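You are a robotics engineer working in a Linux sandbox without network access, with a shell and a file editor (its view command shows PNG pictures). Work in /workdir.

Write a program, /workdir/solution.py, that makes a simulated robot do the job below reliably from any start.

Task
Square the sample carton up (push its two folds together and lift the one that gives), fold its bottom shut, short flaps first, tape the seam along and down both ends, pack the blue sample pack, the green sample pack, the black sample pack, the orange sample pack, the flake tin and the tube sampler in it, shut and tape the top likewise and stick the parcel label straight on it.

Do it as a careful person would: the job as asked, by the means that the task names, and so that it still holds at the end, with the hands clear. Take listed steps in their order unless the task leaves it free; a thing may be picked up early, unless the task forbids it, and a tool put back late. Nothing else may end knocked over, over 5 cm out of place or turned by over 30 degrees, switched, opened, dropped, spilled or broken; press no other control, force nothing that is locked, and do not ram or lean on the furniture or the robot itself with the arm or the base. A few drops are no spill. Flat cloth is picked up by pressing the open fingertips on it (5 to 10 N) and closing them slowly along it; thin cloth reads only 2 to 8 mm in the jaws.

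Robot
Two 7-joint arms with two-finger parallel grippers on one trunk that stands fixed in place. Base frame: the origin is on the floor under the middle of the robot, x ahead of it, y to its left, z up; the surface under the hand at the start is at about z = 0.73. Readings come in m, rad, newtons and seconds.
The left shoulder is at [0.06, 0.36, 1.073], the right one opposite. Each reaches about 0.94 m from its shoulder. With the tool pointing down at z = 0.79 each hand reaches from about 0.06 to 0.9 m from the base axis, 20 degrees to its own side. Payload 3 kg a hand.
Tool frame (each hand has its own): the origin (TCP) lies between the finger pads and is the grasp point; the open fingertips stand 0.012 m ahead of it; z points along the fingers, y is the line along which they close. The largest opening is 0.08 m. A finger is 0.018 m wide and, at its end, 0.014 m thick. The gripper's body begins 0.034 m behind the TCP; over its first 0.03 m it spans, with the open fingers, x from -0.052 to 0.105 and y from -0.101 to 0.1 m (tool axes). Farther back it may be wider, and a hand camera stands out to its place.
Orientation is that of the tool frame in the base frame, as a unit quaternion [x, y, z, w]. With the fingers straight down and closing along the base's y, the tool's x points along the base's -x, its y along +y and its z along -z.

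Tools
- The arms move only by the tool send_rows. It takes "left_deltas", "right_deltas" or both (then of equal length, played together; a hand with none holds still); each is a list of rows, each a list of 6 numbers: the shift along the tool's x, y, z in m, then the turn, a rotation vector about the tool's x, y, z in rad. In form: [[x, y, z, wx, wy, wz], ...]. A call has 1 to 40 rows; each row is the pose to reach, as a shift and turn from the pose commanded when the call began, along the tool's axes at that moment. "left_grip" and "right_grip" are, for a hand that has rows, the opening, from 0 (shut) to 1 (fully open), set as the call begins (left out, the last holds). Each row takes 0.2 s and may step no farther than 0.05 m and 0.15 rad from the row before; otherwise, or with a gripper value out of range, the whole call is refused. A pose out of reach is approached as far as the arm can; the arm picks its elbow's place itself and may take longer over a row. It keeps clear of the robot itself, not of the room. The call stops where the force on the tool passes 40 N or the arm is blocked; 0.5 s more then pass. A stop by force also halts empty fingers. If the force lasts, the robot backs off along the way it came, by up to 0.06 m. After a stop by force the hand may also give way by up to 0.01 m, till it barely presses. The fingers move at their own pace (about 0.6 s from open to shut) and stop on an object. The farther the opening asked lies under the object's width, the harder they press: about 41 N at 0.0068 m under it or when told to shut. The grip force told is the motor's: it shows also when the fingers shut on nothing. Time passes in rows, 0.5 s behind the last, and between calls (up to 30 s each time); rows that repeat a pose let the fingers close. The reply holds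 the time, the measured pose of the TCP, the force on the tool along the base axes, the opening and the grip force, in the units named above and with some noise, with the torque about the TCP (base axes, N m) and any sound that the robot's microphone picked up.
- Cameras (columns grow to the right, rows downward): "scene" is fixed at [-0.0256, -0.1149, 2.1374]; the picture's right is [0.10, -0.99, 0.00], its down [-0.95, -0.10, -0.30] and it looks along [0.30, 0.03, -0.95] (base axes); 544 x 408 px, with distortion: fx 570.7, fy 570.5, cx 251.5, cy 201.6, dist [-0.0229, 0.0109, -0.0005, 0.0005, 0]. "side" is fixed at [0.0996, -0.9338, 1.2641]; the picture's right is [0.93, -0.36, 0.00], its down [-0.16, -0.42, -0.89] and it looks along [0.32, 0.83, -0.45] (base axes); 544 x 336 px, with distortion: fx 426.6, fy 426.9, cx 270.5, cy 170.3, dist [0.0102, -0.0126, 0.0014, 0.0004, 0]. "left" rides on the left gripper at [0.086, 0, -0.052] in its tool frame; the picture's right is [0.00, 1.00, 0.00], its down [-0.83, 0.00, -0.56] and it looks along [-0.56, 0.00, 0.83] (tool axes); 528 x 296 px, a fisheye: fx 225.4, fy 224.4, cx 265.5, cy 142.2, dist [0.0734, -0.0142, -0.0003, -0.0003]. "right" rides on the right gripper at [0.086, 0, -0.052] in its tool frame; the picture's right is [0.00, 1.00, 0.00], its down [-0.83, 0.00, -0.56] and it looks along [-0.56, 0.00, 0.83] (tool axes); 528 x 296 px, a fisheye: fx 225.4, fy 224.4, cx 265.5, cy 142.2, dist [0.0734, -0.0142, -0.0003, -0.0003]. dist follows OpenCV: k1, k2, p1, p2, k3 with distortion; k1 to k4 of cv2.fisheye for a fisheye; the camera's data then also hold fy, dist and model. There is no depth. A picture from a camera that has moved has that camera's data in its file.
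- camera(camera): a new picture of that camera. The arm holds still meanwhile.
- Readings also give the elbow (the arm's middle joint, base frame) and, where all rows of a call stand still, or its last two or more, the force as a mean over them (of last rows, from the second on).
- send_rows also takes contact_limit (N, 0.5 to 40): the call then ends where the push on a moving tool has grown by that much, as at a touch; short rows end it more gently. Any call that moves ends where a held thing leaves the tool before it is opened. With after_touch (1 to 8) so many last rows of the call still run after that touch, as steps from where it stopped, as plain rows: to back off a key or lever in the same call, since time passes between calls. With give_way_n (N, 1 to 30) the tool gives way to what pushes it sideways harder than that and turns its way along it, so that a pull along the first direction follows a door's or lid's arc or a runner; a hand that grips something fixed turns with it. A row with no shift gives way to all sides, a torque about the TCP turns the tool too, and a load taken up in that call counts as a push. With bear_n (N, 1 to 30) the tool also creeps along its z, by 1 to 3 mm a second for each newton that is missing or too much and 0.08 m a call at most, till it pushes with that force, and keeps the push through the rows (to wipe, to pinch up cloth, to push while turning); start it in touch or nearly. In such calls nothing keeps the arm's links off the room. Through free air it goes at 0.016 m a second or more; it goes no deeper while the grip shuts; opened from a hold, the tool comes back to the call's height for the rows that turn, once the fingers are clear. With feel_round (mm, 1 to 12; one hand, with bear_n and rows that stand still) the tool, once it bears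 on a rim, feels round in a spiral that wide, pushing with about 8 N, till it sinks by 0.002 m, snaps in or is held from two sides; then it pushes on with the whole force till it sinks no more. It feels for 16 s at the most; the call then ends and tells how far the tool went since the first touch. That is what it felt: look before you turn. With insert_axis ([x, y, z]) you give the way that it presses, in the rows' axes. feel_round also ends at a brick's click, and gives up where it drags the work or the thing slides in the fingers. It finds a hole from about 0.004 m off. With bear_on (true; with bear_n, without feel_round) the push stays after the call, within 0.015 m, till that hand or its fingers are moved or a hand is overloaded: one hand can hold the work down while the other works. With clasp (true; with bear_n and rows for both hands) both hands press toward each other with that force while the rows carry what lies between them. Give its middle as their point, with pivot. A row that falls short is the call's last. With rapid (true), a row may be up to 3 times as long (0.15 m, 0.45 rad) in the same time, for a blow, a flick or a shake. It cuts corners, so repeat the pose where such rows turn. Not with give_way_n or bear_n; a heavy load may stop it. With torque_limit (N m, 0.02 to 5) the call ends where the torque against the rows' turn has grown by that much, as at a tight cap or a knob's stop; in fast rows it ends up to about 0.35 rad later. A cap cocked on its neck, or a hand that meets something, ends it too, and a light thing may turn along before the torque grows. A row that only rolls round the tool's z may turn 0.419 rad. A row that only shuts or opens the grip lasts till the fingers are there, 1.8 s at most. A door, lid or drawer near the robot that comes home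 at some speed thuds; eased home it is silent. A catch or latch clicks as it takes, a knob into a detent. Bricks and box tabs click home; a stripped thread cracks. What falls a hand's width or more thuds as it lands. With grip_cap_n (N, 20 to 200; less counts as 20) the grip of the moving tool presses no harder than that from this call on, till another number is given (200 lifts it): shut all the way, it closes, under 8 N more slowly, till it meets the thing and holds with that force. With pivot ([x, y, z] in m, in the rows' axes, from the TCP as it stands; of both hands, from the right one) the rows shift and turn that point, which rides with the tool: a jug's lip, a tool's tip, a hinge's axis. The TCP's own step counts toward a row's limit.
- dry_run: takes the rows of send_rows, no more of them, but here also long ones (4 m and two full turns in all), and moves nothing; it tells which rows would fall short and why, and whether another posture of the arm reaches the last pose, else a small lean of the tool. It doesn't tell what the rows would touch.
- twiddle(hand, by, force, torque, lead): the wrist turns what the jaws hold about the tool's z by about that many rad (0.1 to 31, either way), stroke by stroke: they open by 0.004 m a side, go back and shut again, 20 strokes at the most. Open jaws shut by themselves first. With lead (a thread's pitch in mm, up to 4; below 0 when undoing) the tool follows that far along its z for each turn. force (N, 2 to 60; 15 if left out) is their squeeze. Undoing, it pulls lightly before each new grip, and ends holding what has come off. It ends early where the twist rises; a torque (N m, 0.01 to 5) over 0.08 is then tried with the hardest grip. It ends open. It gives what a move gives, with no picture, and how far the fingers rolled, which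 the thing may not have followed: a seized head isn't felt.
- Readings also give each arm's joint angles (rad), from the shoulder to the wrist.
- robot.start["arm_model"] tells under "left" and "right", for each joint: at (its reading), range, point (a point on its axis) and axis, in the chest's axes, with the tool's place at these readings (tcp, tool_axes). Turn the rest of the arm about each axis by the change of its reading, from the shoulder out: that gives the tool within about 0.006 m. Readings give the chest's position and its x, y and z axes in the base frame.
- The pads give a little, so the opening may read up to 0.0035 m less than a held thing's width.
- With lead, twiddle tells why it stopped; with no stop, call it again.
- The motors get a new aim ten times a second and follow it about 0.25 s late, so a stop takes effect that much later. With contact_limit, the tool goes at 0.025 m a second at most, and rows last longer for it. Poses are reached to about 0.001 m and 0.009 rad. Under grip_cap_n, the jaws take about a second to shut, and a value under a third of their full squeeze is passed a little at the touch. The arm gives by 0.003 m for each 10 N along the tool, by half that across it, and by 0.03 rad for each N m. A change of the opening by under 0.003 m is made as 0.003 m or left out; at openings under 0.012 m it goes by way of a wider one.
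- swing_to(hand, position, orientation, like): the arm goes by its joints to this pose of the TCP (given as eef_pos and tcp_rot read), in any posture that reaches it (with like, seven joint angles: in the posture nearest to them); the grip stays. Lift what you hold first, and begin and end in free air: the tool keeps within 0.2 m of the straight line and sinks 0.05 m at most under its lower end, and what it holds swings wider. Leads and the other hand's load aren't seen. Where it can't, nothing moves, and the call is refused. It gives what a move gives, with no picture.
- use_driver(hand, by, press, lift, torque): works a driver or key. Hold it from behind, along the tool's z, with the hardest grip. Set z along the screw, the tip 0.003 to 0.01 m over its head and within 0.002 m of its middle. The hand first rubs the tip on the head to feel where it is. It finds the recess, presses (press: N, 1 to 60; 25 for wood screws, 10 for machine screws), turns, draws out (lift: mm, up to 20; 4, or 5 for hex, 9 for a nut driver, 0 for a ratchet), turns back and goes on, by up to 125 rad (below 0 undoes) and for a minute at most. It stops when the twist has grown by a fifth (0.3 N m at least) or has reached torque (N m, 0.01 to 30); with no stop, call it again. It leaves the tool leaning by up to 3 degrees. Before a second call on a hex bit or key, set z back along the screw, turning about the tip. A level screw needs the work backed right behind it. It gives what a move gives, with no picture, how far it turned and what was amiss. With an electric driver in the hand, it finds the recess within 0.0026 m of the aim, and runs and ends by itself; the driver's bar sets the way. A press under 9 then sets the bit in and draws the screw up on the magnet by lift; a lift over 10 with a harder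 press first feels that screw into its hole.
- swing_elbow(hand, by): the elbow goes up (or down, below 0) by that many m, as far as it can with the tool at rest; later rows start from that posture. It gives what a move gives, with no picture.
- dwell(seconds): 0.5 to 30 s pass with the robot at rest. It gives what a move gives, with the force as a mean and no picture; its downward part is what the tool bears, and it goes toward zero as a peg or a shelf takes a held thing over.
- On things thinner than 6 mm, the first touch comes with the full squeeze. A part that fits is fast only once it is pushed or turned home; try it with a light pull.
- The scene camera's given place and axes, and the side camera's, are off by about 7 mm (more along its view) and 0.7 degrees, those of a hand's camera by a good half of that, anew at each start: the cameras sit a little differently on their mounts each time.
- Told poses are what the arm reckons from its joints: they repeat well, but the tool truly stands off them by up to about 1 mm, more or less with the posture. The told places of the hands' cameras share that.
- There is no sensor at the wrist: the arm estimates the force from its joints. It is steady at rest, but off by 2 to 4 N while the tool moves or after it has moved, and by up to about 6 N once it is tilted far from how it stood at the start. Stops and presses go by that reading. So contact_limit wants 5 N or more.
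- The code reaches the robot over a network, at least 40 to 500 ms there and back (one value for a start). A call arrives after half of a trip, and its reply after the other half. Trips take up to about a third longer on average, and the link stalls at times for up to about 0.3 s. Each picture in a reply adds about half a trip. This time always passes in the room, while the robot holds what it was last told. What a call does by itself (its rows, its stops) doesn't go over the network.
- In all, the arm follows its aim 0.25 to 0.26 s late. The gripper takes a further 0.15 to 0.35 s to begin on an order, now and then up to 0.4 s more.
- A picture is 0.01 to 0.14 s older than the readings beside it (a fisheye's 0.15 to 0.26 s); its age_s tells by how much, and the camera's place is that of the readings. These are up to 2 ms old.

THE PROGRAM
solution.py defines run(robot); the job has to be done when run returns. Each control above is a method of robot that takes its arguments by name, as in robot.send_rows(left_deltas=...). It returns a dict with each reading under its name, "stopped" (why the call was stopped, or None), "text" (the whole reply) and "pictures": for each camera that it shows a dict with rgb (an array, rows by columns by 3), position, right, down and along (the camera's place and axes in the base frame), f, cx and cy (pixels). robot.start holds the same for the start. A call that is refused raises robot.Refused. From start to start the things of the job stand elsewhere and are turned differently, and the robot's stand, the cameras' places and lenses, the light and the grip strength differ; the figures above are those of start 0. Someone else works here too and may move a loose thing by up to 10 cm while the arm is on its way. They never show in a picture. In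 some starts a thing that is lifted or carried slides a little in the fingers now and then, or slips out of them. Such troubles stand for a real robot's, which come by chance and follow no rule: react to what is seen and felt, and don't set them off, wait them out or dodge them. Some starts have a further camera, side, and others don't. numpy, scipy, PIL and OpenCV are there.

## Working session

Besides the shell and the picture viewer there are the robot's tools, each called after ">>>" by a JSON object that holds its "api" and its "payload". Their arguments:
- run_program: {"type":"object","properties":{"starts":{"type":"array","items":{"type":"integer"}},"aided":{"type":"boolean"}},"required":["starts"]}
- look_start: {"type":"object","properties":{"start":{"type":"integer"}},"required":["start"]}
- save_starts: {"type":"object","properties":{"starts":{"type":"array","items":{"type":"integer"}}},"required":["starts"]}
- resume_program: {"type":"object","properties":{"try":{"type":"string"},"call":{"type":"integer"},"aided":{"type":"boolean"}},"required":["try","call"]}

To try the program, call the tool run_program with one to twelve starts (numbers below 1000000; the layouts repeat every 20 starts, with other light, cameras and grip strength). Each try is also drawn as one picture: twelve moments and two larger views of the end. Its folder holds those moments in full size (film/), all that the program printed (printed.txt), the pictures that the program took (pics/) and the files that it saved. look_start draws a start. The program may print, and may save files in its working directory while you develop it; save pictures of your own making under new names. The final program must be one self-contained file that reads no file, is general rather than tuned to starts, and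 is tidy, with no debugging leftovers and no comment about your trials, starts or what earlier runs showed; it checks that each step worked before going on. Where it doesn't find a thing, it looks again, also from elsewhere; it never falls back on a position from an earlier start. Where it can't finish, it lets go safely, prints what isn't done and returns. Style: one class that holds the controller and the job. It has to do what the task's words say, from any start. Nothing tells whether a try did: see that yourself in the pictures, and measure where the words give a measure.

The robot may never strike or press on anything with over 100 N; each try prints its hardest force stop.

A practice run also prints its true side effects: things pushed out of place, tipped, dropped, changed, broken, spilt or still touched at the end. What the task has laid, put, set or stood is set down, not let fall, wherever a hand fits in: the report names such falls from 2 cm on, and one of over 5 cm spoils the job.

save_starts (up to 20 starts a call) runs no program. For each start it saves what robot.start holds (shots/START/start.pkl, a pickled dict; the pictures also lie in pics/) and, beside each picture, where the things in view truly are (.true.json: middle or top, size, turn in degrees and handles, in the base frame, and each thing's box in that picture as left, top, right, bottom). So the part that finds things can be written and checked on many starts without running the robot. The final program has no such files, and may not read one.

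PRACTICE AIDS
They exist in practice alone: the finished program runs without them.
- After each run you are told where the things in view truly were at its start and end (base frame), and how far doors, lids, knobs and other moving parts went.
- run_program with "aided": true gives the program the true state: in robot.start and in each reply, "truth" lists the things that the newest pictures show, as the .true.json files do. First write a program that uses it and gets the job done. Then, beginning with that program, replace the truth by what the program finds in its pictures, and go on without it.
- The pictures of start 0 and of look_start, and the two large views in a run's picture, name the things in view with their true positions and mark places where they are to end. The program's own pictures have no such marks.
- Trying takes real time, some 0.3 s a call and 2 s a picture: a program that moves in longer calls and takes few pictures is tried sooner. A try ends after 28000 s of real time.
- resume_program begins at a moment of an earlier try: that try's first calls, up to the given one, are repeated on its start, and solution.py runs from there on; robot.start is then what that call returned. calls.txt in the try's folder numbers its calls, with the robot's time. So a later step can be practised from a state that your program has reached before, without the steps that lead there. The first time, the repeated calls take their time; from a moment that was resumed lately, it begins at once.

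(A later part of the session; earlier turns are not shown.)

```bash
cd /workdir; cat src/p1_move.py src/p2_see.py
```

```text
class Packer:
    """The controller of the two arms, and the job that they do."""

    def __init__(self, robot):
        self.robot = robot
        self.troubles = (RuntimeError, robot.Refused)
        self.reading = dict(robot.start)
        self.aim = {hand: self.pose(hand) for hand in HANDS}
        chest, axes = np.array(robot.start['chest position']), np.array(robot.start['chest axes'])
        self.arms = {hand: dict(at=np.array(model['at']), range=np.array(model['range']),
                                point=chest + model['point'] @ axes, axis=unit(model['axis'] @ axes),
                                tcp=chest + model['tcp'] @ axes, tool=(model['tool_axes'] @ axes).T)
                     for hand, model in robot.start['arm_model'].items() if hand in HANDS}
        self.mount = {hand: np.zeros(6) for hand in HANDS}
        self.table_hue = {}
        self.things = {'table': level_block(0.6, 0, 0, TABLE - 0.1, (2, 3, 0.1))[None],
                       'stand': level_block(0, 0, 0, TABLE, (0.35, 1, 0.025))[None]}
        self.places, self.goods, self.held = {}, {}, {}
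        self.carton = self.former = self.views = self.wrist_roll = None
        self.seat, self.untaped, self.sounds, self.alarmed = SEAT, set(LEGS), '', False

    # ------------------------------------------------------------------ readings

    def pose(self, hand):
        return vec(*self.reading[hand + '_eef_pos']), Rotation.from_quat(self.reading[hand + '_tcp_rot']).as_matrix()

    def force(self, hand):
        return vec(*self.reading[hand + '_ft_force'])

    def opening(self, hand):
        return self.reading[hand + '_opening']

    def joints(self, hand):
        return vec(*self.reading[hand + '_joint angles'])

    def call(self, control, **arguments):
        reply = getattr(self.robot, control)(**arguments)
        self.reading.update(reply)
        self.sounds += reply.get('text', '').partition('heard:')[2].partition('\n')[0]
        return reply

    # ------------------------------------------------------------------ planning

    def forward(self, hand, postures):
        """For each posture: the tool's place and axes, and a point on each joint's axis with that axis."""
        arm = self.arms[hand]
        turn, shift, points, lines = np.tile(np.eye(3), (len(postures), 1, 1)), np.zeros((len(postures), 3)), [], []
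        for point, axis, angle in zip(arm['point'], arm['axis'], (postures - arm['at']).T[..., None, None]):
            cross = np.cross(np.eye(3), axis)
            points.append(turn @ point + shift)
            lines.append(turn @ axis)
            turn = turn @ (np.eye(3) + np.sin(angle) * cross + (1 - np.cos(angle)) * (cross @ cross))
            shift = points[-1] - turn @ point
        return turn @ arm['tcp'] + shift, turn @ arm['tool'], np.stack(points, 1), np.stack(lines, 1)

    def solve(self, hand, places, axes, postures, lift):
        """The postures that the given ones pass into at these poses, with the elbows lifted or not, and whether they reach them."""
        low, high = self.arms[hand]['range'].T
        for remaining in range(30 if lift else 9, 0, -1):
            at, turned, points, lines = self.forward(hand, postures)
            miss = np.c_[places - at, 0.15 * np.cross(turned, axes, axis=1).sum(2)]
            if not lift and np.abs(miss).max() < 0.001:
                break
            slopes = np.concatenate([np.cross(lines, at[:, None] - points), 0.3 * lines], 2)
            ease = -0.3 * ((2 * postures - low - high) / (high - low)) ** 7
            ease[:, :3] += np.cross(lines[:, :3], points[:, 3:4] - points[:, :3])[..., 2]
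            ease *= lift and remaining > 3
            for _ in range(2):
                rest = miss[..., None] - slopes.transpose(0, 2, 1) @ ease[..., None]
                change = ease + (slopes @ np.linalg.solve(slopes.transpose(0, 2, 1) @ slopes + 1e-4 * np.eye(6), rest))[..., 0]
                stuck = np.where(change > 0, postures >= high, postures <= low)
                slopes[stuck] = 0
                if not stuck.any():
                    break
            postures = np.clip(postures + change / np.maximum(np.abs(change).max(1, keepdims=True) / 0.4, 1), low, high)
        return postures, (np.linalg.norm(miss, axis=1) < 0.002) & ((turned * axes).sum((1, 2)) > 2.9)

    def freedom(self, hand, postures):
        """How far from awkward the postures are: 0 at worst, 1 is plenty. Other joints make up for one at its end, but not for the elbow."""
        low, high = self.arms[hand]['range'].T
        _, _, upper_roll, elbow, _, wrist, _ = postures.T
        return np.minimum.reduce([np.clip(np.minimum(postures - low, high - postures).min(1) / 0.3, 0.3, 1), (high[3] - elbow) / 0.3,
                                  (elbow - 0.65) / 0.3, (wrist + 0.1) / 0.5, (2.2 - np.abs(upper_roll)) / 0.8])

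    def balls(self, hand, postures):
        """Middles of the balls that fill the hand and the arm; the last is the elbow."""
        at, turned, points, lines = self.forward(hand, postures)
        forearm = lines[:, 4] * np.sign(((points[:, 4] - points[:, 3]) * lines[:, 4]).sum(1, keepdims=True))
        links = [points[:, 5] - forearm * back - lines[:, 5] * inward * OUTWARD[hand][1] for back, inward, _ in ARM_BALLS]
        links += [points[:, 2] * 0.6 + points[:, 1] * 0.4, points[:, 3]]
        return np.concatenate([at[:, None] + HAND_BALLS[:, :3] @ turned.transpose(0, 2, 1), np.stack(links, 1)], 1)

    def radii(self, hand, laden=False):
        return LADEN if hand == 'right' and (laden or self.held.get(hand) == 'gun') else BARE

    def clearance(self, points):
        """How far each point is from the nearest of the things that stand around."""
        blocks = np.concatenate(list(self.things.values()))
        beyond = np.abs(np.einsum('bij,...bj->...bi', blocks[:, 1:4], points[..., None, :] - blocks[:, 0])) - blocks[:, 4]
        return np.linalg.norm(np.maximum(beyond, 0), axis=-1).min(-1)

    def rate(self, hand, ways, seeds, laden):
        """For each pose of each way of a hand, begun from the best of the seeds: the room left, the posture and the balls."""
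        postures, rooms, tracks = [np.tile(seeds, (len(ways), 1))], [], []
        for poses in zip(*ways):
            places, axes = (np.repeat(part, len(seeds), 0) for part in zip(*poses))
            posture, reached = self.solve(hand, places, axes, postures[-1], seeds is SEEDS and not tracks)
            postures.append(posture)
            tracks.append(self.balls(hand, posture))
            gap = (self.clearance(tracks[-1]) - self.radii(hand, laden)).min(1)
            rooms.append(np.minimum.reduce([np.where(reached, self.freedom(hand, posture), -2), gap / 0.03 + 0.3,
                                            (tracks[-1][:, -1, 2] - 1.05) / 0.1]))
        effort = np.abs(postures[1] - self.joints(hand)).sum(1)
        best = (np.min(rooms, 0) - 0.01 * effort).reshape(len(ways), -1).argmax(1) + np.arange(len(ways)) * len(seeds)
        return [np.array(each)[:, best] for each in (rooms, postures[1:], tracks)]

    def rate_plans(self, plans, starts=None, alone=False, laden=False):
        """The room that each pose of each plan leaves to joints' ends, things and the other arm, and the postures.

        A plan is a way for one hand or both. It begins near the postures given by starts(hand), or else in the best ones.
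        """
        rooms, postures = [], {}
        tracks = {hand: self.balls(hand, self.joints(hand)[None])[None] for hand in HANDS}
        for hand in plans[0]:
            seeds = starts(hand)[None] if starts else SEEDS
            room, postures[hand], tracks[hand] = self.rate(hand, [plan[hand] for plan in plans], seeds, laden)
            rooms.append(room)
        if not alone or len(postures) == 2:
            reach = self.radii('right', laden) + BARE[:, None]
            rooms.append([(np.linalg.norm(left[:, :, None] - right[:, None], axis=3) - reach).min((1, 2)) / 0.03 + 0.3
                          for left, right in zip(*np.broadcast_arrays(tracks['left'], tracks['right']))])
        return np.min(rooms, 0), postures

    def least_rooms(self, plans, **options):
        """The least room that each plan leaves. An idle hand is taken to go aside, unless it holds something."""
        room = np.zeros(len(plans))
        for hands in {frozenset(plan) for plan in plans}:
            alike = [index for index, plan in enumerate(plans) if set(plan) == hands]
            room[alike] = self.rate_plans([plans[index] for index in alike], alone=hands >= set(self.held), **options)[0].min(0)
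        return room

    def rank(self, build, variants, enough=0.8, least=-0.5, **options):
        """The few variants whose plans leave most room; of those that leave enough, the first ones."""
        variants = list(variants)
        room = np.full(len(variants), -2.0)
        for first in range(0, len(variants), 32):
            if room.max() < enough:
                room[first:first + 32] = self.least_rooms([build(*variant) for variant in variants[first:first + 32]], **options)
        if room.max(initial=-2) < least:
            raise RuntimeError('it is out of reach')
        order = np.argsort(0.1 * np.linspace(0, 1, len(room)) - np.minimum(room, enough))[:4]
        self.note('rank', variants[order[0]], room[order])
        return [variants[index] for index in order if room[index] >= min(0.4, room[order[0]])]

    # ------------------------------------------------------------------ moving

    def move(self, plan, grip=None, step=0.045, turn=0.14, rest=0, **options):
        """Take one hand or both through their poses. Tells whether a touch ended it."""
        rows = filled({hand: [self.aim[hand], *way, *way[-1:] * rest] for hand, way in plan.items()}, step, turn)
        grips = grip if isinstance(grip, dict) else dict.fromkeys(plan, grip)
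        options.update({hand + '_grip': float(width / 0.08) for hand, width in grips.items() if width is not None})
        for first in range(0, len(rows[next(iter(plan))]), 40):
            for hand, way in portion(rows, first, first + 40).items():
                place, axes = self.aim[hand]
                options[hand + '_deltas'] = [np.r_[(p - place) @ axes, rotvec(axes.T @ a)].tolist() for p, a in way]
            reply = self.call('send_rows', **options)
            stopped, short, missed = reply['stopped'] or '', 'out of reach' in reply['text'], 0
            for hand, way in portion(rows, first, first + 40).items():
                self.aim[hand] = self.pose(hand) if short or stopped or 'bear_n' in options else way[-1]
                missed = max(missed, np.linalg.norm(self.aim[hand][0] - way[-1][0]))
            if 'contact_limit' in options and 'the force on the tool' in stopped:
                return True
            self.held = {hand: thing for hand, thing in self.held.items() if f'({hand} hand): the held thing left' not in reply['text']}
            if stopped or short and missed > 0.01:
                raise RuntimeError(stopped or 'a pose was out of reach')
        return False

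    def shift(self, hand, by, **options):
        return self.move({hand: [shifted(self.aim[hand], by)]}, **options)

    def squeeze(self, hand, width):
        self.move({hand: [self.aim[hand]]}, grip=width, rest=5)
        return self.opening(hand)

    def release(self, hand, width):
        self.held.pop(hand, None)
        self.squeeze(hand, width)

    def bear(self, hand, force, within=0.022):
        """Press down with this force, on what must lie so near, and go on doing so."""
        start, axes = self.aim[hand]
        self.move({hand: [(start, axes)]}, rest=11, bear_n=force, bear_on=True, insert_axis=(-axes[2]).tolist())
        if np.linalg.norm(self.aim[hand][0] - start) > within:
            raise RuntimeError('the carton was not under the hand')

    def carry(self, plan, **options):
        """Go through a plan with the carton in the hands. After a trouble, take it back to where the plan began."""
        try:
            self.move(portion(plan, 1), **options)
        except self.troubles:
            place, axes = self.aim['right' if 'right' in plan else 'left']
            apart = [np.linalg.norm(p - place) + 0.1 * np.linalg.norm(a - axes) for p, a in plan.get('right') or plan['left']]
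            self.move({hand: way[max(np.argmin(apart) - 1, 0)::-1] for hand, way in plan.items()}, **options)
            raise

    def swing(self, plan):
        """One hand after the other goes by its joints into the best posture for a plan, over its start if it can, and then there."""
        for hand, best in self.rate_plans([plan], alone=True)[1].items():
            place, axes = plan[hand][0]
            ends = [vec(*place[:2], max(place[2], CLEAR - sunk)) + aside
                    for sunk in (-0.06, 0, 0.07, 0.14) for aside in (OUTWARD[hand] * 0.1, *BOWS / 2)]
            ways = [{hand: [(point, axes) for point in np.linspace(place, end, 7)]} for end in ends]
            rooms, postures = self.rate_plans(ways, lambda _: best[0, 0])
            self.rise(hand)
            for pick in np.argsort(0.005 * np.arange(len(ends)) - np.minimum(rooms[1:].min(0), 0.3) - np.minimum(rooms[-1], 0.5))[:6]:
                with suppress(self.robot.Refused):
                    self.call('swing_to', hand=hand, position=ends[pick].tolist(), like=postures[hand][-1, pick].tolist(),
                              orientation=Rotation.from_matrix(axes).as_quat().tolist())
                    break
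            else:
                raise RuntimeError('the arm found no way')
            self.aim[hand] = self.pose(hand)
            self.move({hand: plan[hand][:1]})

    def lift_elbows(self, hands):
        """Elbows drift aside as the arms move; the plans count on their being up."""
        for hand in hands:
            now, (place, axes) = self.joints(hand)[None], self.pose(hand)
            best = self.solve(hand, place[None], axes[None], now, True)[0]
            if abs(best - now)[0, 2] > 0.25:
                self.note('elbow', now, best)
                self.call('swing_elbow', hand=hand, by=0.004 + float(np.ptp(self.balls(hand, np.r_[now, best])[:, -1, 2])))
                self.note('elbow', self.joints(hand))

    def glide(self, plan, grip=None, spare=0.1):
        """Go to where a plan begins, straight or in a bow, if the way there and the plan leave nearly the room that they can."""
        self.lift_elbows(plan)
        straight = filled({hand: [self.aim[hand], way[0]] for hand, way in plan.items()}, 0.04, 0.13)
        count = max(map(len, straight.values()))
        bends = np.sin(np.linspace(0, np.pi, count + 1))
        routes = [{hand: [shifted(pose, bow * bend) for pose, bend in zip([self.aim[hand], *way], bends)]
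                   for hand, way in straight.items()} for bow in BOWS]
        rooms = self.rate_plans([joined(route, filled(plan, 0.2, 0.5)) for route in routes], self.joints)[0]
        there = rooms[1:count + 1].min(0)
        good = ((there >= np.clip(rooms[[0, count]].min(0), -0.5, 0.4) - spare)
                & (rooms[count:].min(0) >= min(0.4, self.rate_plans([plan], alone=True)[0].min()) - spare))
        if good.any():
            self.move(portion(routes[np.where(good, np.minimum(there, 0.4) - 0.01 * np.arange(len(BOWS)), -9).argmax()], 1), grip)
            self.lift_elbows(plan)
            self.aim.update({hand: self.pose(hand) for hand in plan})
        return good.any()

    def rise(self, hand):
        height = CLEAR - self.aim[hand][0][2]
        way = raised(hand, self.aim[hand], *np.linspace(0, height, 4))
        if height > 0.02 and not self.glide({hand: way[-1:]}):
            self.move({hand: way})

    def park(self, hand):
        home = {hand: [(vec(0.42, 0, 1.1) + OUTWARD[hand] * 0.5, frame(-Z, -X))]}
        if np.linalg.norm(self.aim[hand][0] - home[hand][0][0]) > 0.02:
            self.rise(hand)
            if not self.glide(home):
                self.swing(home)

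    def approach(self, plan, grip=None, others=()):
        """Bring the hands through free air to where a plan begins, or one of the others if that spares a swing. Gives that plan."""
        for hand in set(HANDS) - {*plan, *self.held}:
            self.park(hand)
        for spare, choice in product((0.1, 0.35) if set(plan) & set(self.held) else (0.1,), (plan, *others)):
            if set(choice) == set(plan) and self.glide(choice, grip, spare):
                return choice
        for hand in list(plan)[1:]:
            self.park(hand)
        self.swing(plan)
        self.move(portion(plan, 0, 1), grip)
        return plan

    def begin(self, build, variants, grip=None, **options):
        """Bring the hands to the start of one of the best variants of a plan. Gives that plan."""
        best, *others = (build(*variant) for variant in self.rank(build, variants, **options))
        return self.approach(best, grip, others)

    # ------------------------------------------------------------------ seeing

    def read_picture(self, name, picture):
        """A picture with its colours told from the table top's, and a mask of what is free to see."""
        rgb = cv2.GaussianBlur(picture['rgb'].astype(np.float32), (0, 0), 0.6)
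        log = np.log(rgb + 8)
        hue = np.dstack([log[..., 0] - log[..., 1], log[..., 2] - log[..., 1]])
        rows, columns = np.indices(hue.shape[:2])
        free = np.ones(hue.shape[:2], bool)
        if name in HANDS:
            aside, below = np.abs(columns - picture['cx']), rows - picture['cy']
            fingers = (below > 0.26 * picture['f']) & (aside > (self.opening(name) - 0.01) * 4.8 * picture['f'])
            if self.reading[name + '_grip_force'] > 1.5 and self.opening(name) > 0.04:
                fingers |= (below > -0.2 * picture['f']) & (aside < 0.42 * picture['f'])
            free = ~fingers & (np.hypot(aside, below) < 1.12 * picture['f'])
        green = free & (np.abs(hue - (-0.16, -0.11)) < (0.11, 0.13)).all(2) & (rgb[..., 1] > 45)
        if green.mean() > 0.06 or name not in self.table_hue:
            self.table_hue[name] = np.median(hue[green], 0) if green.any() else vec(-0.16, -0.11)
        level = np.median(rgb[..., 1][green]) if green.any() else 110
        return dict(picture, name=name, free=free, hue=(hue - self.table_hue[name]).astype(np.float32),
                    light=log[..., 1] - np.float32(np.log(level + 8)))

    def camera_pose(self, view, mount=None):
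        """A camera's place and axes, put right by what is known of how it sits on its mount."""
        mount = self.mount.get(view['name'], np.zeros(6)) if mount is None else mount
        axes = np.column_stack([view['right'], view['down'], view['along']])
        return view['position'] + axes @ mount[:3], axes @ Rotation.from_rotvec(mount[3:]).as_matrix()

    def project(self, view, points, mount=None):
        eye, axes = self.camera_pose(view, mount)
        x, y, z = np.moveaxis((points - eye) @ axes, -1, 0)
        k = view['dist']
        if view.get('model') == 'fisheye':
            radius = np.hypot(x, y) + 1e-12
            angle = np.minimum(np.arctan2(radius, z), 1.5)
            scale = angle * np.polyval([*k[3::-1], 1], angle ** 2) / radius
        else:
            z = np.maximum(z, 0.01)
            scale = np.polyval([k[1], k[0], 1], (x * x + y * y) / z ** 2) / z
        return np.stack([view['cx'] + view['f'] * x * scale, view['cy'] + view['fy'] * y * scale], -1)

    @staticmethod
    def sample(image, pixels):
        flat = pixels.reshape(-1, pixels.shape[-2], 2).astype(np.float32)
        values = cv2.remap(image.astype(np.float32), flat, None, cv2.INTER_LINEAR)
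        return values.reshape(pixels.shape[:-1] + image.shape[2:])

    def values_at(self, views, measure, points):
        """A measure of the pictures at points in the room, and whether any picture shows them."""
        total = seen = 0
        for view in views:
            pixels = self.project(view, points)
            free = self.sample(view['free'], pixels) > 0.99
            total, seen = total + free * self.sample(measure(view), pixels), seen + free
        return total / np.maximum(seen, 1), seen > 0

    @staticmethod
    def hued(view, hue, spread):
        return np.exp(-((view['hue'] - np.float32(hue)) ** 2).sum(2) / (2 * spread ** 2))

    def brown(self, view):
        """1 on card, wood and all that is redder, 0 on the table top."""
        return np.clip(view['hue'] @ vec(*CARD_HUE) / (vec(*CARD_HUE) ** 2).sum(), 0, 1.2)

    def search(self, views, measure, height, size, around, reach, yaws, step=0.003, rim=0.012, taken=()):
        """The place and turn at which a level rectangle holds most of a measure, and its rim least, away from places taken."""
        span = np.arange(0, reach + np.hypot(*size[:2]) / 2 + rim, step)
        span = np.r_[-span[:0:-1], span]
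        grid = np.stack(np.broadcast_arrays(around[0] + span, around[1] + span[:, None], height), -1)
        values, seen = self.values_at(views, measure, grid)
        layers = np.dstack([values * seen, seen]).astype(np.float32)
        inner = tuple(2 * int(s / step / 2) + 1 for s in size[:2])
        outer = tuple(n + 2 * int(round(rim / step)) for n in inner)
        middle, best = len(span) // 2, (-np.inf, None)
        for yaw in yaws:
            turned = cv2.warpAffine(layers, cv2.getRotationMatrix2D((middle, middle), yaw, 1), layers.shape[:2])
            inside = cv2.boxFilter(turned, -1, inner, normalize=False)
            border = cv2.boxFilter(turned, -1, outer, normalize=False) - inside
            score = inside[..., 0] / np.prod(inner) - border[..., 0] / np.maximum(border[..., 1], 1)
            score[np.hypot(span, span[:, None]) > reach] = -np.inf
            places = around[:2] + heading(yaw)[:2] * span[:, None] + heading(yaw + 90)[:2] * span[:, None, None]
            for place in taken:
                score[np.linalg.norm(places - place[:2], axis=2) < 0.04] = -np.inf
            if score.max() > best[0]:
                best = (score.max(), vec(*places.reshape(-1, 2)[score.argmax()], yaw))
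        return best

    def outline_points(self, view, blocks, mount, spacing):
        """Points on the blocks' outline in a view: block, place in it, pixel, and the way out there."""
        owners, places, runs = [], [], []
        for owner, halves in enumerate(blocks[:, 4]):
            for axis in np.flatnonzero(halves > spacing / 2):
                count = int(2 * halves[axis] / spacing)
                edge = [(t, a, b) for t in (2 * np.arange(count) + 1) / count - 1 for a in (-1, 1) for b in (-1, 1)]
                places.append(np.roll(edge, axis, 1))
                owners += [owner] * len(edge)
                runs += [blocks[owner, 1 + axis]] * len(edge)
        owners, places, runs = np.array(owners), np.vstack(places), np.array(runs)
        points = self.block_points(blocks, owners, places)
        eye = self.camera_pose(view, mount)[0]
        aside = np.cross(unit(points - eye), runs)
        slanted = np.linalg.norm(aside, axis=1) > 0.3
        aside = unit(aside + 1e-9)
        one, other = (meets(eye, points + aside * gap - eye, blocks) for gap in (0.0002, -0.0002))
        aside *= np.where(one, -1, 1)[:, None]
        keep = slanted & (one != other) & ~meets(eye, points + aside * 0.007 - eye, blocks)
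        pixels, ahead, beside = (self.project(view, (points + shift)[keep], mount)
                                 for shift in (0, runs * 0.001, aside * 0.001))
        out = unit(ahead - pixels + 1e-12) @ [[0, 1], [-1, 0]]
        out *= np.sign(((beside - pixels) * out).sum(1, keepdims=True))
        return owners[keep], places[keep], pixels, out

    @staticmethod
    def block_points(blocks, owners, places):
        return blocks[owners, 0] + np.einsum('ni,nij->nj', places * blocks[owners, 4], blocks[owners, 1:4])

    def edge_offsets(self, view, image, pixels, out, reach):
        """How far out from each pixel the image steps down, how high the step is, and if it can be seen."""
        offsets = np.arange(-reach - 2, reach + 2.01, 0.5)
        lines = pixels[:, None] + offsets[:, None] * out[:, None]
        sideways = (out @ [[0, 1], [-1, 0]])[:, None]
        profile, bright = (np.mean([self.sample(layer, lines + sideways * s) for s in (-1.2, 0, 1.2)], 0)
                           for layer in (image, np.exp(view['light'])))
        free = self.sample(view['free'], lines).min(1) > 0.99
        steps, sharp = (sum(line[:, 4 - k:-4 - k] - line[:, 4 + k:len(offsets) - 4 + k] for k in (1, 2, 3, 4)) / 4
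                        for line in (profile, profile * bright))
        offsets = offsets[4:-4]
        peak = (steps * np.exp(-(offsets / reach) ** 2 / 2)).argmax(1)
        near = np.abs(offsets - offsets[peak, None]) < 1.6
        # Hue alone puts an edge too far toward its darker side; weighted by brightness it does not.
        weights = near * (np.maximum(sharp - 0.6 * (sharp * near).max(1, keepdims=True), 0) + 1e-6)
        return weights @ offsets / weights.sum(1), (steps * near).max(1), free

    def fit(self, views, measure, shape, start, spread, reaches=(8, 5, 3, 2), spacing=0.008, calibrate=False):
        """Fit the outline of shape(*values) to the edges of a measure of the pictures.

        Gives the values, and the share of the outline in view that lies on such an edge.
        With calibrate, the cameras' seats on their mounts are fitted too.
        """
        names = sorted({view['name'] for view in views})
        count = len(start)
        prior = np.concatenate([start] + [np.zeros(6) if calibrate else self.mount[name] for name in names])
        spread = np.r_[spread, [0.003, 0.003, 0.007, 0.006, 0.006, 0.006] * len(names) * calibrate]
        values, images, share = prior.copy(), [measure(view) for view in views], 0

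        def mount(view, trial):
            return trial[count:].reshape(-1, 6)[names.index(view['name'])]

        for reach in reaches:
            blocks, found, shown = shape(*values[:count]), [], 0
            for view, image in zip(views, images):
                owners, places, pixels, out = self.outline_points(view, blocks, mount(view, values), spacing)
                if len(owners):
                    offsets, heights, free = self.edge_offsets(view, image, pixels, out, reach)
                    good = free & (heights > 0.2)
                    shown += free.sum()
                    found.append((view, owners[good], places[good], (pixels + offsets[:, None] * out)[good], out[good]))
            if sum(len(entry[1]) for entry in found) < 6:
                return values[:count], 0

            def misses(trial):
                blocks = shape(*trial[:count])
                return np.concatenate([((self.project(view, self.block_points(blocks, owners, places), mount(view, trial))
                                         - edge) * out).sum(1) for view, owners, places, edge, out in found])

            miss = misses(values)
            nudges = np.eye(len(spread), len(values)) * spread[:, None] * 0.01
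            slopes = np.column_stack([misses(values + nudge) - miss for nudge in nudges]) * 100
            away, change = (values - prior)[:len(spread)] / spread, np.zeros(len(spread))
            for width in np.geomspace(reach, max(reach / 5, 0.5), 6):
                weighted = slopes.T / (1 + ((miss + slopes @ change) / width) ** 2) ** 2
                change = -np.linalg.solve(weighted @ slopes + np.eye(len(spread)), weighted @ miss + away)
            values[:len(spread)] += change * spread
            share = (np.abs(miss + slopes @ change) < 1.2).sum() / max(shown, 1)
        if calibrate:
            self.mount.update(zip(names, values[count:].reshape(-1, 6)))
        return values[:count], share
```

```bash
cd /workdir; cat src/p3_find.py src/p4_job.py
```

```text
    def seek(self, views, measure, shape, start, reach, turns, step=0.01):
        """Shift and turn shape(x, y, yaw, ...) to where a measure is highest within its outline and lowest without."""
        span = np.arange(-reach, reach + 1e-6, step)
        shifts = np.array([(x, y, 0) for x in span for y in span if np.hypot(x, y) <= reach + 1e-6])
        scores = np.zeros((len(turns), len(shifts)))
        for view, (row, turn) in product(views, enumerate(turns)):
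            blocks = shape(*start[:2], start[2] + turn, *start[3:])
            owners, places, _, out = self.outline_points(view, blocks, None, 0.025)
            if len(owners):
                pixels = self.project(view, self.block_points(blocks, owners, places) + shifts[:, None])
                for gap in (-6, -2.5, 2.5, 6):
                    free = self.sample(view['free'], pixels + out * gap) * self.sample(view['free'], pixels - out * gap)
                    scores[row] -= np.sign(gap) * (free * self.sample(measure(view), pixels + out * gap)).mean(1)
        row, column = np.unravel_index(scores.argmax(), scores.shape)
        return start + np.r_[shifts[column, :2], turns[row], np.zeros(len(start) - 3)]

    # ------------------------------------------------------------------ finding things

    @staticmethod
    def painted(view, *paints):
        """1 where the nearest of the known colours is one of these."""
        if 'paints' not in view:
            apart = (np.dstack([view['hue'], view['light']])[:, :, None] - np.float32([*PAINTS.values()])) * (1, 1, 0.25)
            nearness = np.exp(-(apart ** 2).sum(3) / 0.03) + 1e-30
            view['paints'] = dict(zip(PAINTS, np.moveaxis(nearness / nearness.sum(2, keepdims=True), 2, 0)))
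        return sum(view['paints'][paint] for paint in set(paints))

    def foreign(self, view):
        """1 on whatever has neither the table top's colour nor that of wood and card."""
        return 1 - np.maximum(self.hued(view, CARD_HUE, 0.13), self.hued(view, (0, 0), 0.07))

    def red(self, view):
        return np.clip((view['hue'][..., 0] - 0.45) / 0.3, 0, 1) * np.clip((view['hue'][..., 1] + 0.35) / 0.2, 0, 1)

    def white(self, view):
        return np.clip(view['light'] / 0.4, 0, 1.2) * self.hued(view, WHITE_HUE, 0.2)

    def picture(self, hand):
        return self.read_picture(hand, self.call('camera', camera=hand)['pictures'][hand])

    def look(self, targets, azimuths, tilt, distance):
        """Views of a target for each hand that has one, from the first side that is well within reach (mirrored for the right hand)."""
        def build(azimuth):
            return {hand: [viewpoint(target, azimuth * OUTWARD[hand][1], tilt, distance)] for hand, target in targets.items()}

        self.begin(build, zip(azimuths), 0.08)
        return [self.picture(hand) for hand in targets]

    def find_flat_carton(self, views, around, reach):
        """Middle of the lower long wall and the turn toward the fold that gives, or None."""
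        size = (LENGTH + WIDTH + CARD, WALL + 2 * FLAP)
        score, (x, y, yaw) = self.search(views, self.brown, TABLE + 0.008, size, around, reach, range(0, 180, 3), 0.005, 0.015)
        if score < 0.45:
            return None
        # The slit between the upper flaps lies nearer to the fold that stays.
        slits = np.array([[[vec(x, y, TABLE + 0.008) + spin(Z, yaw + turn) @ (along, across, 0)
                            for across in np.r_[-0.12:-0.06:0.005, 0.06:0.12:0.005]]
                           for along in np.arange(-0.05, -0.02, 0.001)] for turn in (0, 180)])
        light = self.values_at(views, lambda view: view['light'], slits)[0].mean(2)
        yaw += 180 * (light.min(1) - np.median(light, 1)).argmin()
        return vec(*(vec(x, y, 0) - heading(yaw) * WIDTH / 2)[:2], wrap(yaw), 2)

    def find_board(self, views, around):
        def covered(view):
            return 1 - self.hued(view, (0, 0), 0.1)

        guess = self.search(views, covered, TABLE + BOARD[2], BOARD, around, 0.15, range(0, 180, 3), 0.005, 0.015)[1]
        return self.fit(views, covered, flat_blocks(TABLE, BOARD), guess, (0.005, 0.005, 3), (5, 3, 2))[0]

    def find_goods(self, views, item, around, reach, foot=None):
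        """Place and turn of one of the goods and the height that it lies at, or None. Down in the carton, it is harder to make out."""
        name, size, paint, least, _ = item
        sure = 0.7 if foot else 1

        def looks(view):
            return self.painted(view, paint, 'white') + self.painted(view, paint) * 0.15 / least * (paint != 'white')

        taken = [place for other, place in self.goods.items() if other != name and place is not None]
        score, guess = self.search(views, looks, (foot or TABLE + BOARD[2]) + size[2], size, around, reach, range(0, 180, 5),
                                   rim=0.009, taken=taken)
        on_board = meets(vec(*guess[:2], 1), -Z[None], flat_blocks(TABLE, BOARD)(*self.places['board']))[0]
        foot = foot or TABLE + BOARD[2] * on_board
        place, share = self.fit(views, self.foreign, flat_blocks(foot, size), guess, (0.005, 0.005, 4), (4, 3, 2), 0.005)
        top = vec(*place[:2], foot + size[2]) + np.array(list(product(*np.outer(size[:2], np.linspace(-0.45, 0.45, 12)), [0]))) @ spin(Z, -place[2])
        marked = self.values_at(views, lambda view: self.painted(view, paint), top)[0].mean()
        self.note(name, place, score, share, marked)
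        return np.r_[place, foot] if score > 0.58 * sure and share > 0.45 * sure and marked > least * sure else None

    def find_gun(self, views, around, reach):
        """Place of the red disc on the tape gun's roll and the gun's turn, or None."""
        score, guess = self.search(views, self.red, GUN_LEVEL + 0.023, (0.055, 0.055), around, reach, (0,), rim=0.02)
        guess = self.seek(views, self.red, gun_blocks, guess, 0.005, range(-180, 180, 6), 0.005)
        place, share = self.fit(views, self.red, gun_blocks, guess, (0.01, 0.01, 5), (6, 4, 3, 2), 0.006)
        self.note('gun', place, score, share)
        return place if score > 0.4 and share > 0.4 else None

    def find_label(self, views, around, reach, height=FEEDER, yaw=0):
        """Place of the label's middle and its turn, or None."""
        score, guess = self.search(views, self.white, TABLE + height, LABEL, around, reach, yaw + np.arange(-45, 46, 3))
        place, share = self.fit(views, self.white, flat_blocks(TABLE + height, (*LABEL, 0.0004)), guess,
                                (0.005, 0.005, 4), (4, 3, 2), 0.005)
        self.note('label', place, score, share)
        return place if score > 0.4 and share > 0.4 else None

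    def find_leaflet(self, views, around):
        guess = self.seek(views, self.white, leaflet_blocks, vec(*around[:2], 0), 0.15, range(-20, 21, 4), 0.0125)
        return self.fit(views, self.white, leaflet_blocks, guess, (0.02, 0.02, 5), (6, 4, 3), 0.015)[0]

    def note(self, *items):
        pass

    # ------------------------------------------------------------------ surveying

    def survey(self):
        """Find the flat carton, fit the hand cameras' seats on its outline, and find what stands around it."""
        for ahead in (0.47, 0.38, 0.58):
            self.approach({hand: [(vec(ahead, 0, 1.23) + OUTWARD[hand] * 0.22, lean(X, 15, -X))] for hand in HANDS}, 0.08)
            above = [self.picture(hand) for hand in HANDS]
            guess = self.find_flat_carton(above, vec(ahead + 0.08, -0.05), 0.3)
            if guess is None:
                continue
            middle = vec(*guess[:2], TABLE) + heading(guess[2]) * WIDTH / 2
            views = self.look({hand: middle + OUTWARD[hand] * 0.27 for hand in HANDS}, (180, 150, 120, 90), 0, 0.3)
            views += self.look(dict.fromkeys(HANDS, middle), (98, 125), 0, 0.42)
            carton, share = self.fit(views, self.brown, carton_shape, guess, (0.02, 0.02, 5, 0.01), (9, 6, 4, 3, 2, 2), calibrate=True)
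            self.note('flat', carton, share, self.mount)
            self.places = {'board': self.find_board(above[:1] + views[:1], middle + Y * 0.3),
                           'gun': self.find_gun(views[1::2], middle - Y * 0.25, 0.2),
                           'label': self.find_label(above[1:] + views[1:2], middle - Y * 0.42, 0.2)}
            if share > 0.6 and all(place is not None for place in self.places.values()):
                self.places['leaflet'] = self.find_leaflet(above, vec(self.places['board'][0] + 0.225, middle[1] + 0.05))
                self.note(self.places)
                self.carton = self.former = carton
                return self.mark_things()

    def mark_things(self):
        """Put blocks round the things that the arms have to keep clear of."""
        gun, label = self.places['gun'], self.places['label']
        self.things.update(
            board=flat_blocks(TABLE, (*BOARD[:2], 0.04))(*self.places['board']),
            gun=np.array([level_block(*gun[:2], gun[2] + turn, TABLE, (0.102, 0.06, 0.055)) for turn in (0, 60, 120)]
                         + [level_block(*(gun - spin(Z, gun[2]) @ (0.04, 0.026, 0))[:2], gun[2], TABLE, (0.3, 0.04, 0.045))]),
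            feeder=flat_blocks(TABLE, (0.14, 0.12, FEEDER))(*(label + heading(label[2]) * 0.02)),
            leaflet=leaflet_blocks(*self.places['leaflet'], 0.15))

    def rate_places(self, stages, places, bar=-3, laden=False):
        """The room that the stages leave at each place. Places that come under the bar are not followed up."""
        plans, room, kept = [stages(place) for place in places], np.ones(len(places)), np.arange(len(places))
        while kept.size and (options := [next(plans[index], None) for index in kept])[0]:
            room[kept] = np.minimum(room[kept], self.least_rooms(sum(options, []), laden=laden).reshape(len(kept), -1).max(1))
            kept = kept[room[kept] > bar]
        return room

    def choose_place(self, rate, near, margin, best=None, most=-1):
        """The nearest place with a margin that is rated as having room enough, else the roomiest, if it beats the best so far."""
        board, gun = self.places['board'], self.places['gun']
        grid = np.array([*product(board[0] + np.arange(-0.075, 0.08, 0.025), np.arange(board[1] - 0.21, gun[1] + 0.14, -0.025), range(-20, 95, 10))])
        grid = grid[np.argsort(np.linalg.norm(wrap(grid - near, 180) * (1, 1, 0.002), axis=1))]
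        places = grid[[margin(place) > 0 and self.clearance(placed(FOOTPRINT, place)).min() > 0.02 for place in grid]]
        for first in range(0, len(places), 24):
            if most < 0.6:
                room = np.minimum(rate(places[first:first + 24], most), 0.6)
                if room.max() > most:
                    best, most = places[first + room.argmax()], room.max() + 0.02
        self.note('places', len(places), best, most)
        if best is None:
            raise RuntimeError('there is no room for the carton')
        return best

    def off_gun(self, place):
        """How far the carton at a place stays from where the hand comes down on the gun."""
        return placed(FOOTPRINT, place)[:, 1].min() - self.places['gun'][1] - (0.09 if 'gun left' in self.places else 0.115)

    def off_goods(self, place):
        """How far its spread flaps stay from where the hand comes down on the goods."""
        return self.places['board'][1] - 0.165 - placed(WINGS, place)[:, 1].max()

    # ------------------------------------------------------------------ watching the carton

    def carton_axes(self):
        """The middle of the standing carton's rim, and the directions along and across its seam."""
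        return axes_at(self.carton, self.carton[RIM])

    def expect(self, part, value):
        """The next moves are to change the carton so; the next look tells whether they did."""
        self.former, self.carton = self.carton, self.carton.copy()
        self.carton[part] = value

    def fit_carton(self, views, guess, turns=range(-24, 25, 6), loose=1):
        """Fit the carton where it is expected and, if it is loose and not there, wherever it may have been moved."""
        folds = (3, 10, 10, 10, 10, 1e-6) if len(guess) > RIM else (8 if guess[CORNER] > 5 else 0.01,)
        fit = partial(self.fit, views, self.brown, carton_shape, spread=np.r_[vec(0.01, 0.01, 4) * loose, folds], reaches=(10, 6, 4, 3, 2))
        fits = [fit(guess)]
        if fits[0][1] < 0.6 and loose == 1:
            fits.append(fit(self.seek(views, self.brown, carton_shape, guess, 0.13, turns)))
        self.note('carton', *[part for pair in fits for part in pair])
        return max(fits, key=itemgetter(1))

    def see_carton(self):
        """Look at the carton with the empty hands, and from other sides if it is not made out."""
        hands = [hand for hand in HANDS if hand not in self.held]
        for attempt in range(3):
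            middle = carton_shape(*self.carton)[:, 0].mean(0)
            self.views = self.look(dict.fromkeys(hands, middle), (120, 90, 150, 60)[attempt:], 0, 0.38 + 0.03 * attempt)
            values, share = self.fit_carton(self.views, self.carton, range(-90, 90, 6))
            rivals = [self.former] * (self.former is not self.carton)
            if share < 0.7 and len(self.carton) < RIM:
                rivals += [np.r_[self.carton[:3], corner] for corner in range(10, 100, 20)]
            for guess in rivals:
                other, rival = self.fit_carton(self.views, guess)
                values, share = (other, rival) if rival > share + 0.05 else (values, share)
            if share > 0.45:
                self.carton = self.former = values
                return
        raise RuntimeError('the carton was not found')

    def confirm_carton(self, hands):
        """Just before the hands come down: a look from where they are, in case the carton has been moved.

        From so near it is easily mistaken, so after an alarm the look from farther off has the last word.
        """
        self.views = [self.picture(hand) for hand in hands]
        values, share = self.fit_carton(self.views, self.carton, loose=0.03)
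        if share < 0.7:
            other, rival = self.fit_carton(self.views, self.carton)
            if rival > max(0.5, share + 0.15):
                values, share = other, rival
        moved = np.linalg.norm(values[:2] - self.carton[:2]) > 0.012
        self.alarmed = moved and not self.alarmed
        if self.alarmed:
            self.expect(slice(3), values[:3])
            raise RuntimeError('the carton has been moved')
        return values if share > 0.6 and not moved else self.carton

    # ------------------------------------------------------------------ setting the carton up

    def make_room(self):
        """Slide the lying carton, if need be, till the hands fit in at both folds. Tells which hand pushes, and its tilt."""
        def gap(lying, points):
            return self.clearance(placed(points, lying)).min()

        def best(places, enough, least):
            return self.rank(lambda *variant: {hand: way[:1] + way[2:-3:4] + way[-3:] for hand, way in squaring_plan(*variant).items()},
                             product(places, HANDS[::-1], (12, -12)), enough, least)[0]

        for least in (0.2, 0.2, 0, -0.3):
            if gap(self.carton, FINGER_ROOM[:9 if self.carton[CORNER] > 20 else None]) > 0.001:
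                with suppress(RuntimeError):
                    return best([self.carton], 0.25, least)[1:]
            places = [slid(np.r_[self.carton[:3], 2], *slide) for slide in SLIDES]
            self.drag(best([place for place in places if gap(place, FLAT_ROOM) > 0.003], 0.5, -0.5)[0])
        raise RuntimeError('there is no room at the folds')

    def drag(self, goal):
        """Press the carton flat with both hands and slide it to the goal."""
        plan = self.begin(partial(drag_plan, self.carton, goal), zip(range(0, 360, 90)), 0.048)
        self.confirm_carton(HANDS)
        self.expect(slice(3), goal[:3])
        self.move(portion(plan, 1, 2), step=0.02)
        for hand in HANDS:
            self.bear(hand, 8)
        self.move({hand: [shifted(pose, self.aim[hand][0] - way[1][0]) for pose in way[2:-1]] for hand, way in plan.items()},
                  step=0.006, turn=0.04, rest=1)
        self.move(portion(plan, -1), step=0.015)
        self.see_carton()

    def square_up(self):
        """Push the folds together, lift the one that gives, and bend the creases on till the carton stays square."""
        pusher, tilt = self.make_room()
        stop, along, plan = OTHER[pusher], heading(self.carton[2]), squaring_plan(self.carton, pusher, tilt)
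        self.approach(plan, {pusher: 0, stop: 0.064})
        self.confirm_carton(HANDS)
        self.move(portion(plan, 1, 2), rest=1)
        if self.move(portion(plan, 2, 3), step=0.006, contact_limit=7):
            raise RuntimeError('something lies beside a fold')
        self.expect(CORNER, 40)
        self.move(portion(plan, 3, 4), step=0.004, rest=1)
        self.move(portion(plan, 4, -2), step=0.008)
        self.move({pusher: plan[pusher][-2:-1]}, step=0.002, contact_limit=18)
        self.bear(pusher, 24)
        top = plan[stop][-2]
        self.move({stop: [shifted(self.aim[stop], Z * height - along * 0.011) for height in (0.004, 0.03)]}, step=0.01)
        self.move({stop: [shifted(top, Z * 0.03 - along * back) for back in (0.19, 0)]})
        self.move({stop: [shifted(top, Z * 0.003)]}, 0 if round(along[0]) else None, 0.006)
        self.bear(stop, 14)
        self.move({pusher: [shifted(self.aim[pusher], Z * 0.01 + along * 0.01), plan[pusher][-1]]})
        self.carton[:2] = (top[0] + along * 0.017)[:2]
        self.overbend(stop)

    def overbend(self, hand):
        """With the fingertips on the upper wall, bend the carton on as far as it goes, and let it spring back."""
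        def way(angles, lifts):
            return {hand: [shifted(start, upright @ (heading(angle) - heading(99)) * WIDTH + Z * lift) for angle, lift in zip(angles, lifts)]}

        start, upright = self.aim[hand], np.column_stack([heading(self.carton[2]), Z, 0 * Z])
        self.expect(CORNER, 90)
        self.move(way((106, 113, 121, 129, 138), (0.0015, 0.003, 0.003, 0.003, 0.003)), step=0.008)
        self.call('dwell', seconds=10)
        self.move(way((128, 120, 110, 100, 100), (0.004, 0.005, 0.007, 0.01, 0.06)), step=0.01)
        self.see_carton()

    def stand_up(self):
        """Stand the squared carton on its top flaps, where its bottom flaps are within reach."""
        best = self.rank(lambda *pinch: portion(stand_up_plan(self.carton, self.carton, *pinch), 0, 5), PINCHES, 0.6)
        pinches = [(*pinch, flip) for pinch in best for flip in (180, 0)]
        goal = self.choose_place(partial(self.rate_places, partial(bottom_stages, self.carton, pinches)), vec(*self.carton[:2], 20), self.off_gun)
        (hand, way), = self.begin(partial(stand_up_plan, self.carton, goal), pinches, 0.032).items()
        self.confirm_carton([hand])
        self.move({hand: way[1:2]})
        self.move({hand: way[2:3]}, step=0.015, rest=1)
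        if self.squeeze(hand, 0) < 0.001:
            raise RuntimeError('the flap was not caught')
        self.carton = vec(*goal, 90, 0, 0, 0, 0, HIGH_RIM)
        self.carry({hand: way[2:-1]}, step=0.025, turn=0.1)
        self.move({hand: way[-1:]}, step=0.008, rest=1)
        self.squeeze(hand, 0.032)
        self.shift(hand, -self.aim[hand][1][:, 2] * 0.05)
        self.see_carton()

    # ------------------------------------------------------------------ folding

    def work(self, works, seconds=0.5, angle=None, goal=None, slow=0.008):
        """Both hands do one of the works astride the carton and stay so long. The flaps should then rest at the angle.

        With a goal, the hands slide the carton there before they leave.
        """
        places = [self.carton[:3].copy()] if goal is None else slide_places(self.carton, goal)
        build = partial(work_plan, self.carton[RIM], places)
        flaps, opening, points, leave = work = self.rank(build, product(works, (0, 180)))[0][0] if works[1:] else works[0]
        plan = self.begin(partial(build, work), zip((0, 180)), opening)
        self.confirm_carton(HANDS)
        self.expect(flaps, angle or self.carton[flaps])
        for first, last, step in ((1, 2, 0.02), (2, 6, 0.008), (6, 8, slow), (8, None, 0.008)):
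            self.move(portion(portion(plan, 0, len(points)), first, last), step=step)
        self.call('dwell', seconds=seconds)
        self.carton[:3] = places[-1]
        self.move(portion(plan, len(points), -len(leave)), step=0.008, turn=0.05, rest=1)
        self.move(portion(plan, -len(leave)), step=0.025)
        self.see_carton()

    def slide_for(self, stages, holds, margin=lambda place: 1, laden=False):
        """Slide the standing carton by one of the holds to where the stages are within reach, unless it is about as well off here."""
        def slide(place):
            yield work_plans(self.carton[RIM], slide_places(here, place), *holds)

        def rate(places, bar):
            room = self.rate_places(stages, places, bar, laden)
            room[room > bar] = np.minimum(room[room > bar], self.rate_places(slide, places[room > bar]) + 0.2)
            return room

        for slides in range(4):
            here = vec(*self.carton[:2], wrap(self.carton[2] - 40, 180) + 40)
            room = self.rate_places(stages, [here], laden=laden)[0] + 0.15 * (1 + slides) if margin(here) > -0.015 else -1
            goal = self.choose_place(rate, here, margin, here, room)
            if goal is here and room > -0.5:
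                return
            if goal is not here:
                self.work(holds, goal=goal)
        raise RuntimeError('the carton did not come within reach')

    def bend_flaps(self, work, seconds, angle, slow=0.008):
        """Do a work on the flaps while the long ones are spread."""
        self.slide_for(partial(work_stages, self.carton[RIM], [work]), OPEN_HOLDS)
        self.work([work], seconds, angle, slow=slow)

    def spread_long_flaps(self):
        self.work([SPREAD_LONG], 1, -58)

    def spread_short_flaps(self):
        self.bend_flaps(SPREAD_SHORT, 1, -58)

    def fold_short_flaps(self):
        """Bend the short flaps of the empty carton in so far that they stay down."""
        self.bend_flaps(FOLD_SHORT, 10, 80)

    def fold_long_flaps(self):
        """Where the long flaps meet the edges of the short ones, these slip down only if they are given time."""
        self.bend_flaps(FOLD_LONG, 10, 45, 0.00035)

    def fold_top(self):
        """Fold the short flaps in, and hold them down on the goods while the long ones go over them."""
        if self.carton[SHORT].max() > 0:
            self.spread_long_flaps()
        self.slide_for(top_stages, OPEN_HOLDS)
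        rim, along, across = self.carton_axes()
        end, side, holder = self.rank(partial(folding_plan, rim, along, across), FOLDS)[0]
        self.approach(folding_plan(rim, along, across, end, side, holder), 0.048)
        self.confirm_carton(HANDS)
        plan = short_flap_plan(rim, along, end, holder)
        self.move(portion(plan, 1, 2), step=0.02)
        self.move(portion(plan, 2), step=0.008)
        self.carton[SHORT] = 55
        self.call('dwell', seconds=8)
        self.expect(LONG, 45)
        for hand, way, grip, step, force in long_flap_stages(rim, along, across, end, side, holder):
            self.move({hand: way}, grip, step)
            if force:
                self.bear(hand, force)
        self.call('dwell', seconds=10)
        self.move(astride(rim, across * side * OUTWARD[holder][1], FOLD_LONG[3]), step=0.02)
        self.see_carton()
```

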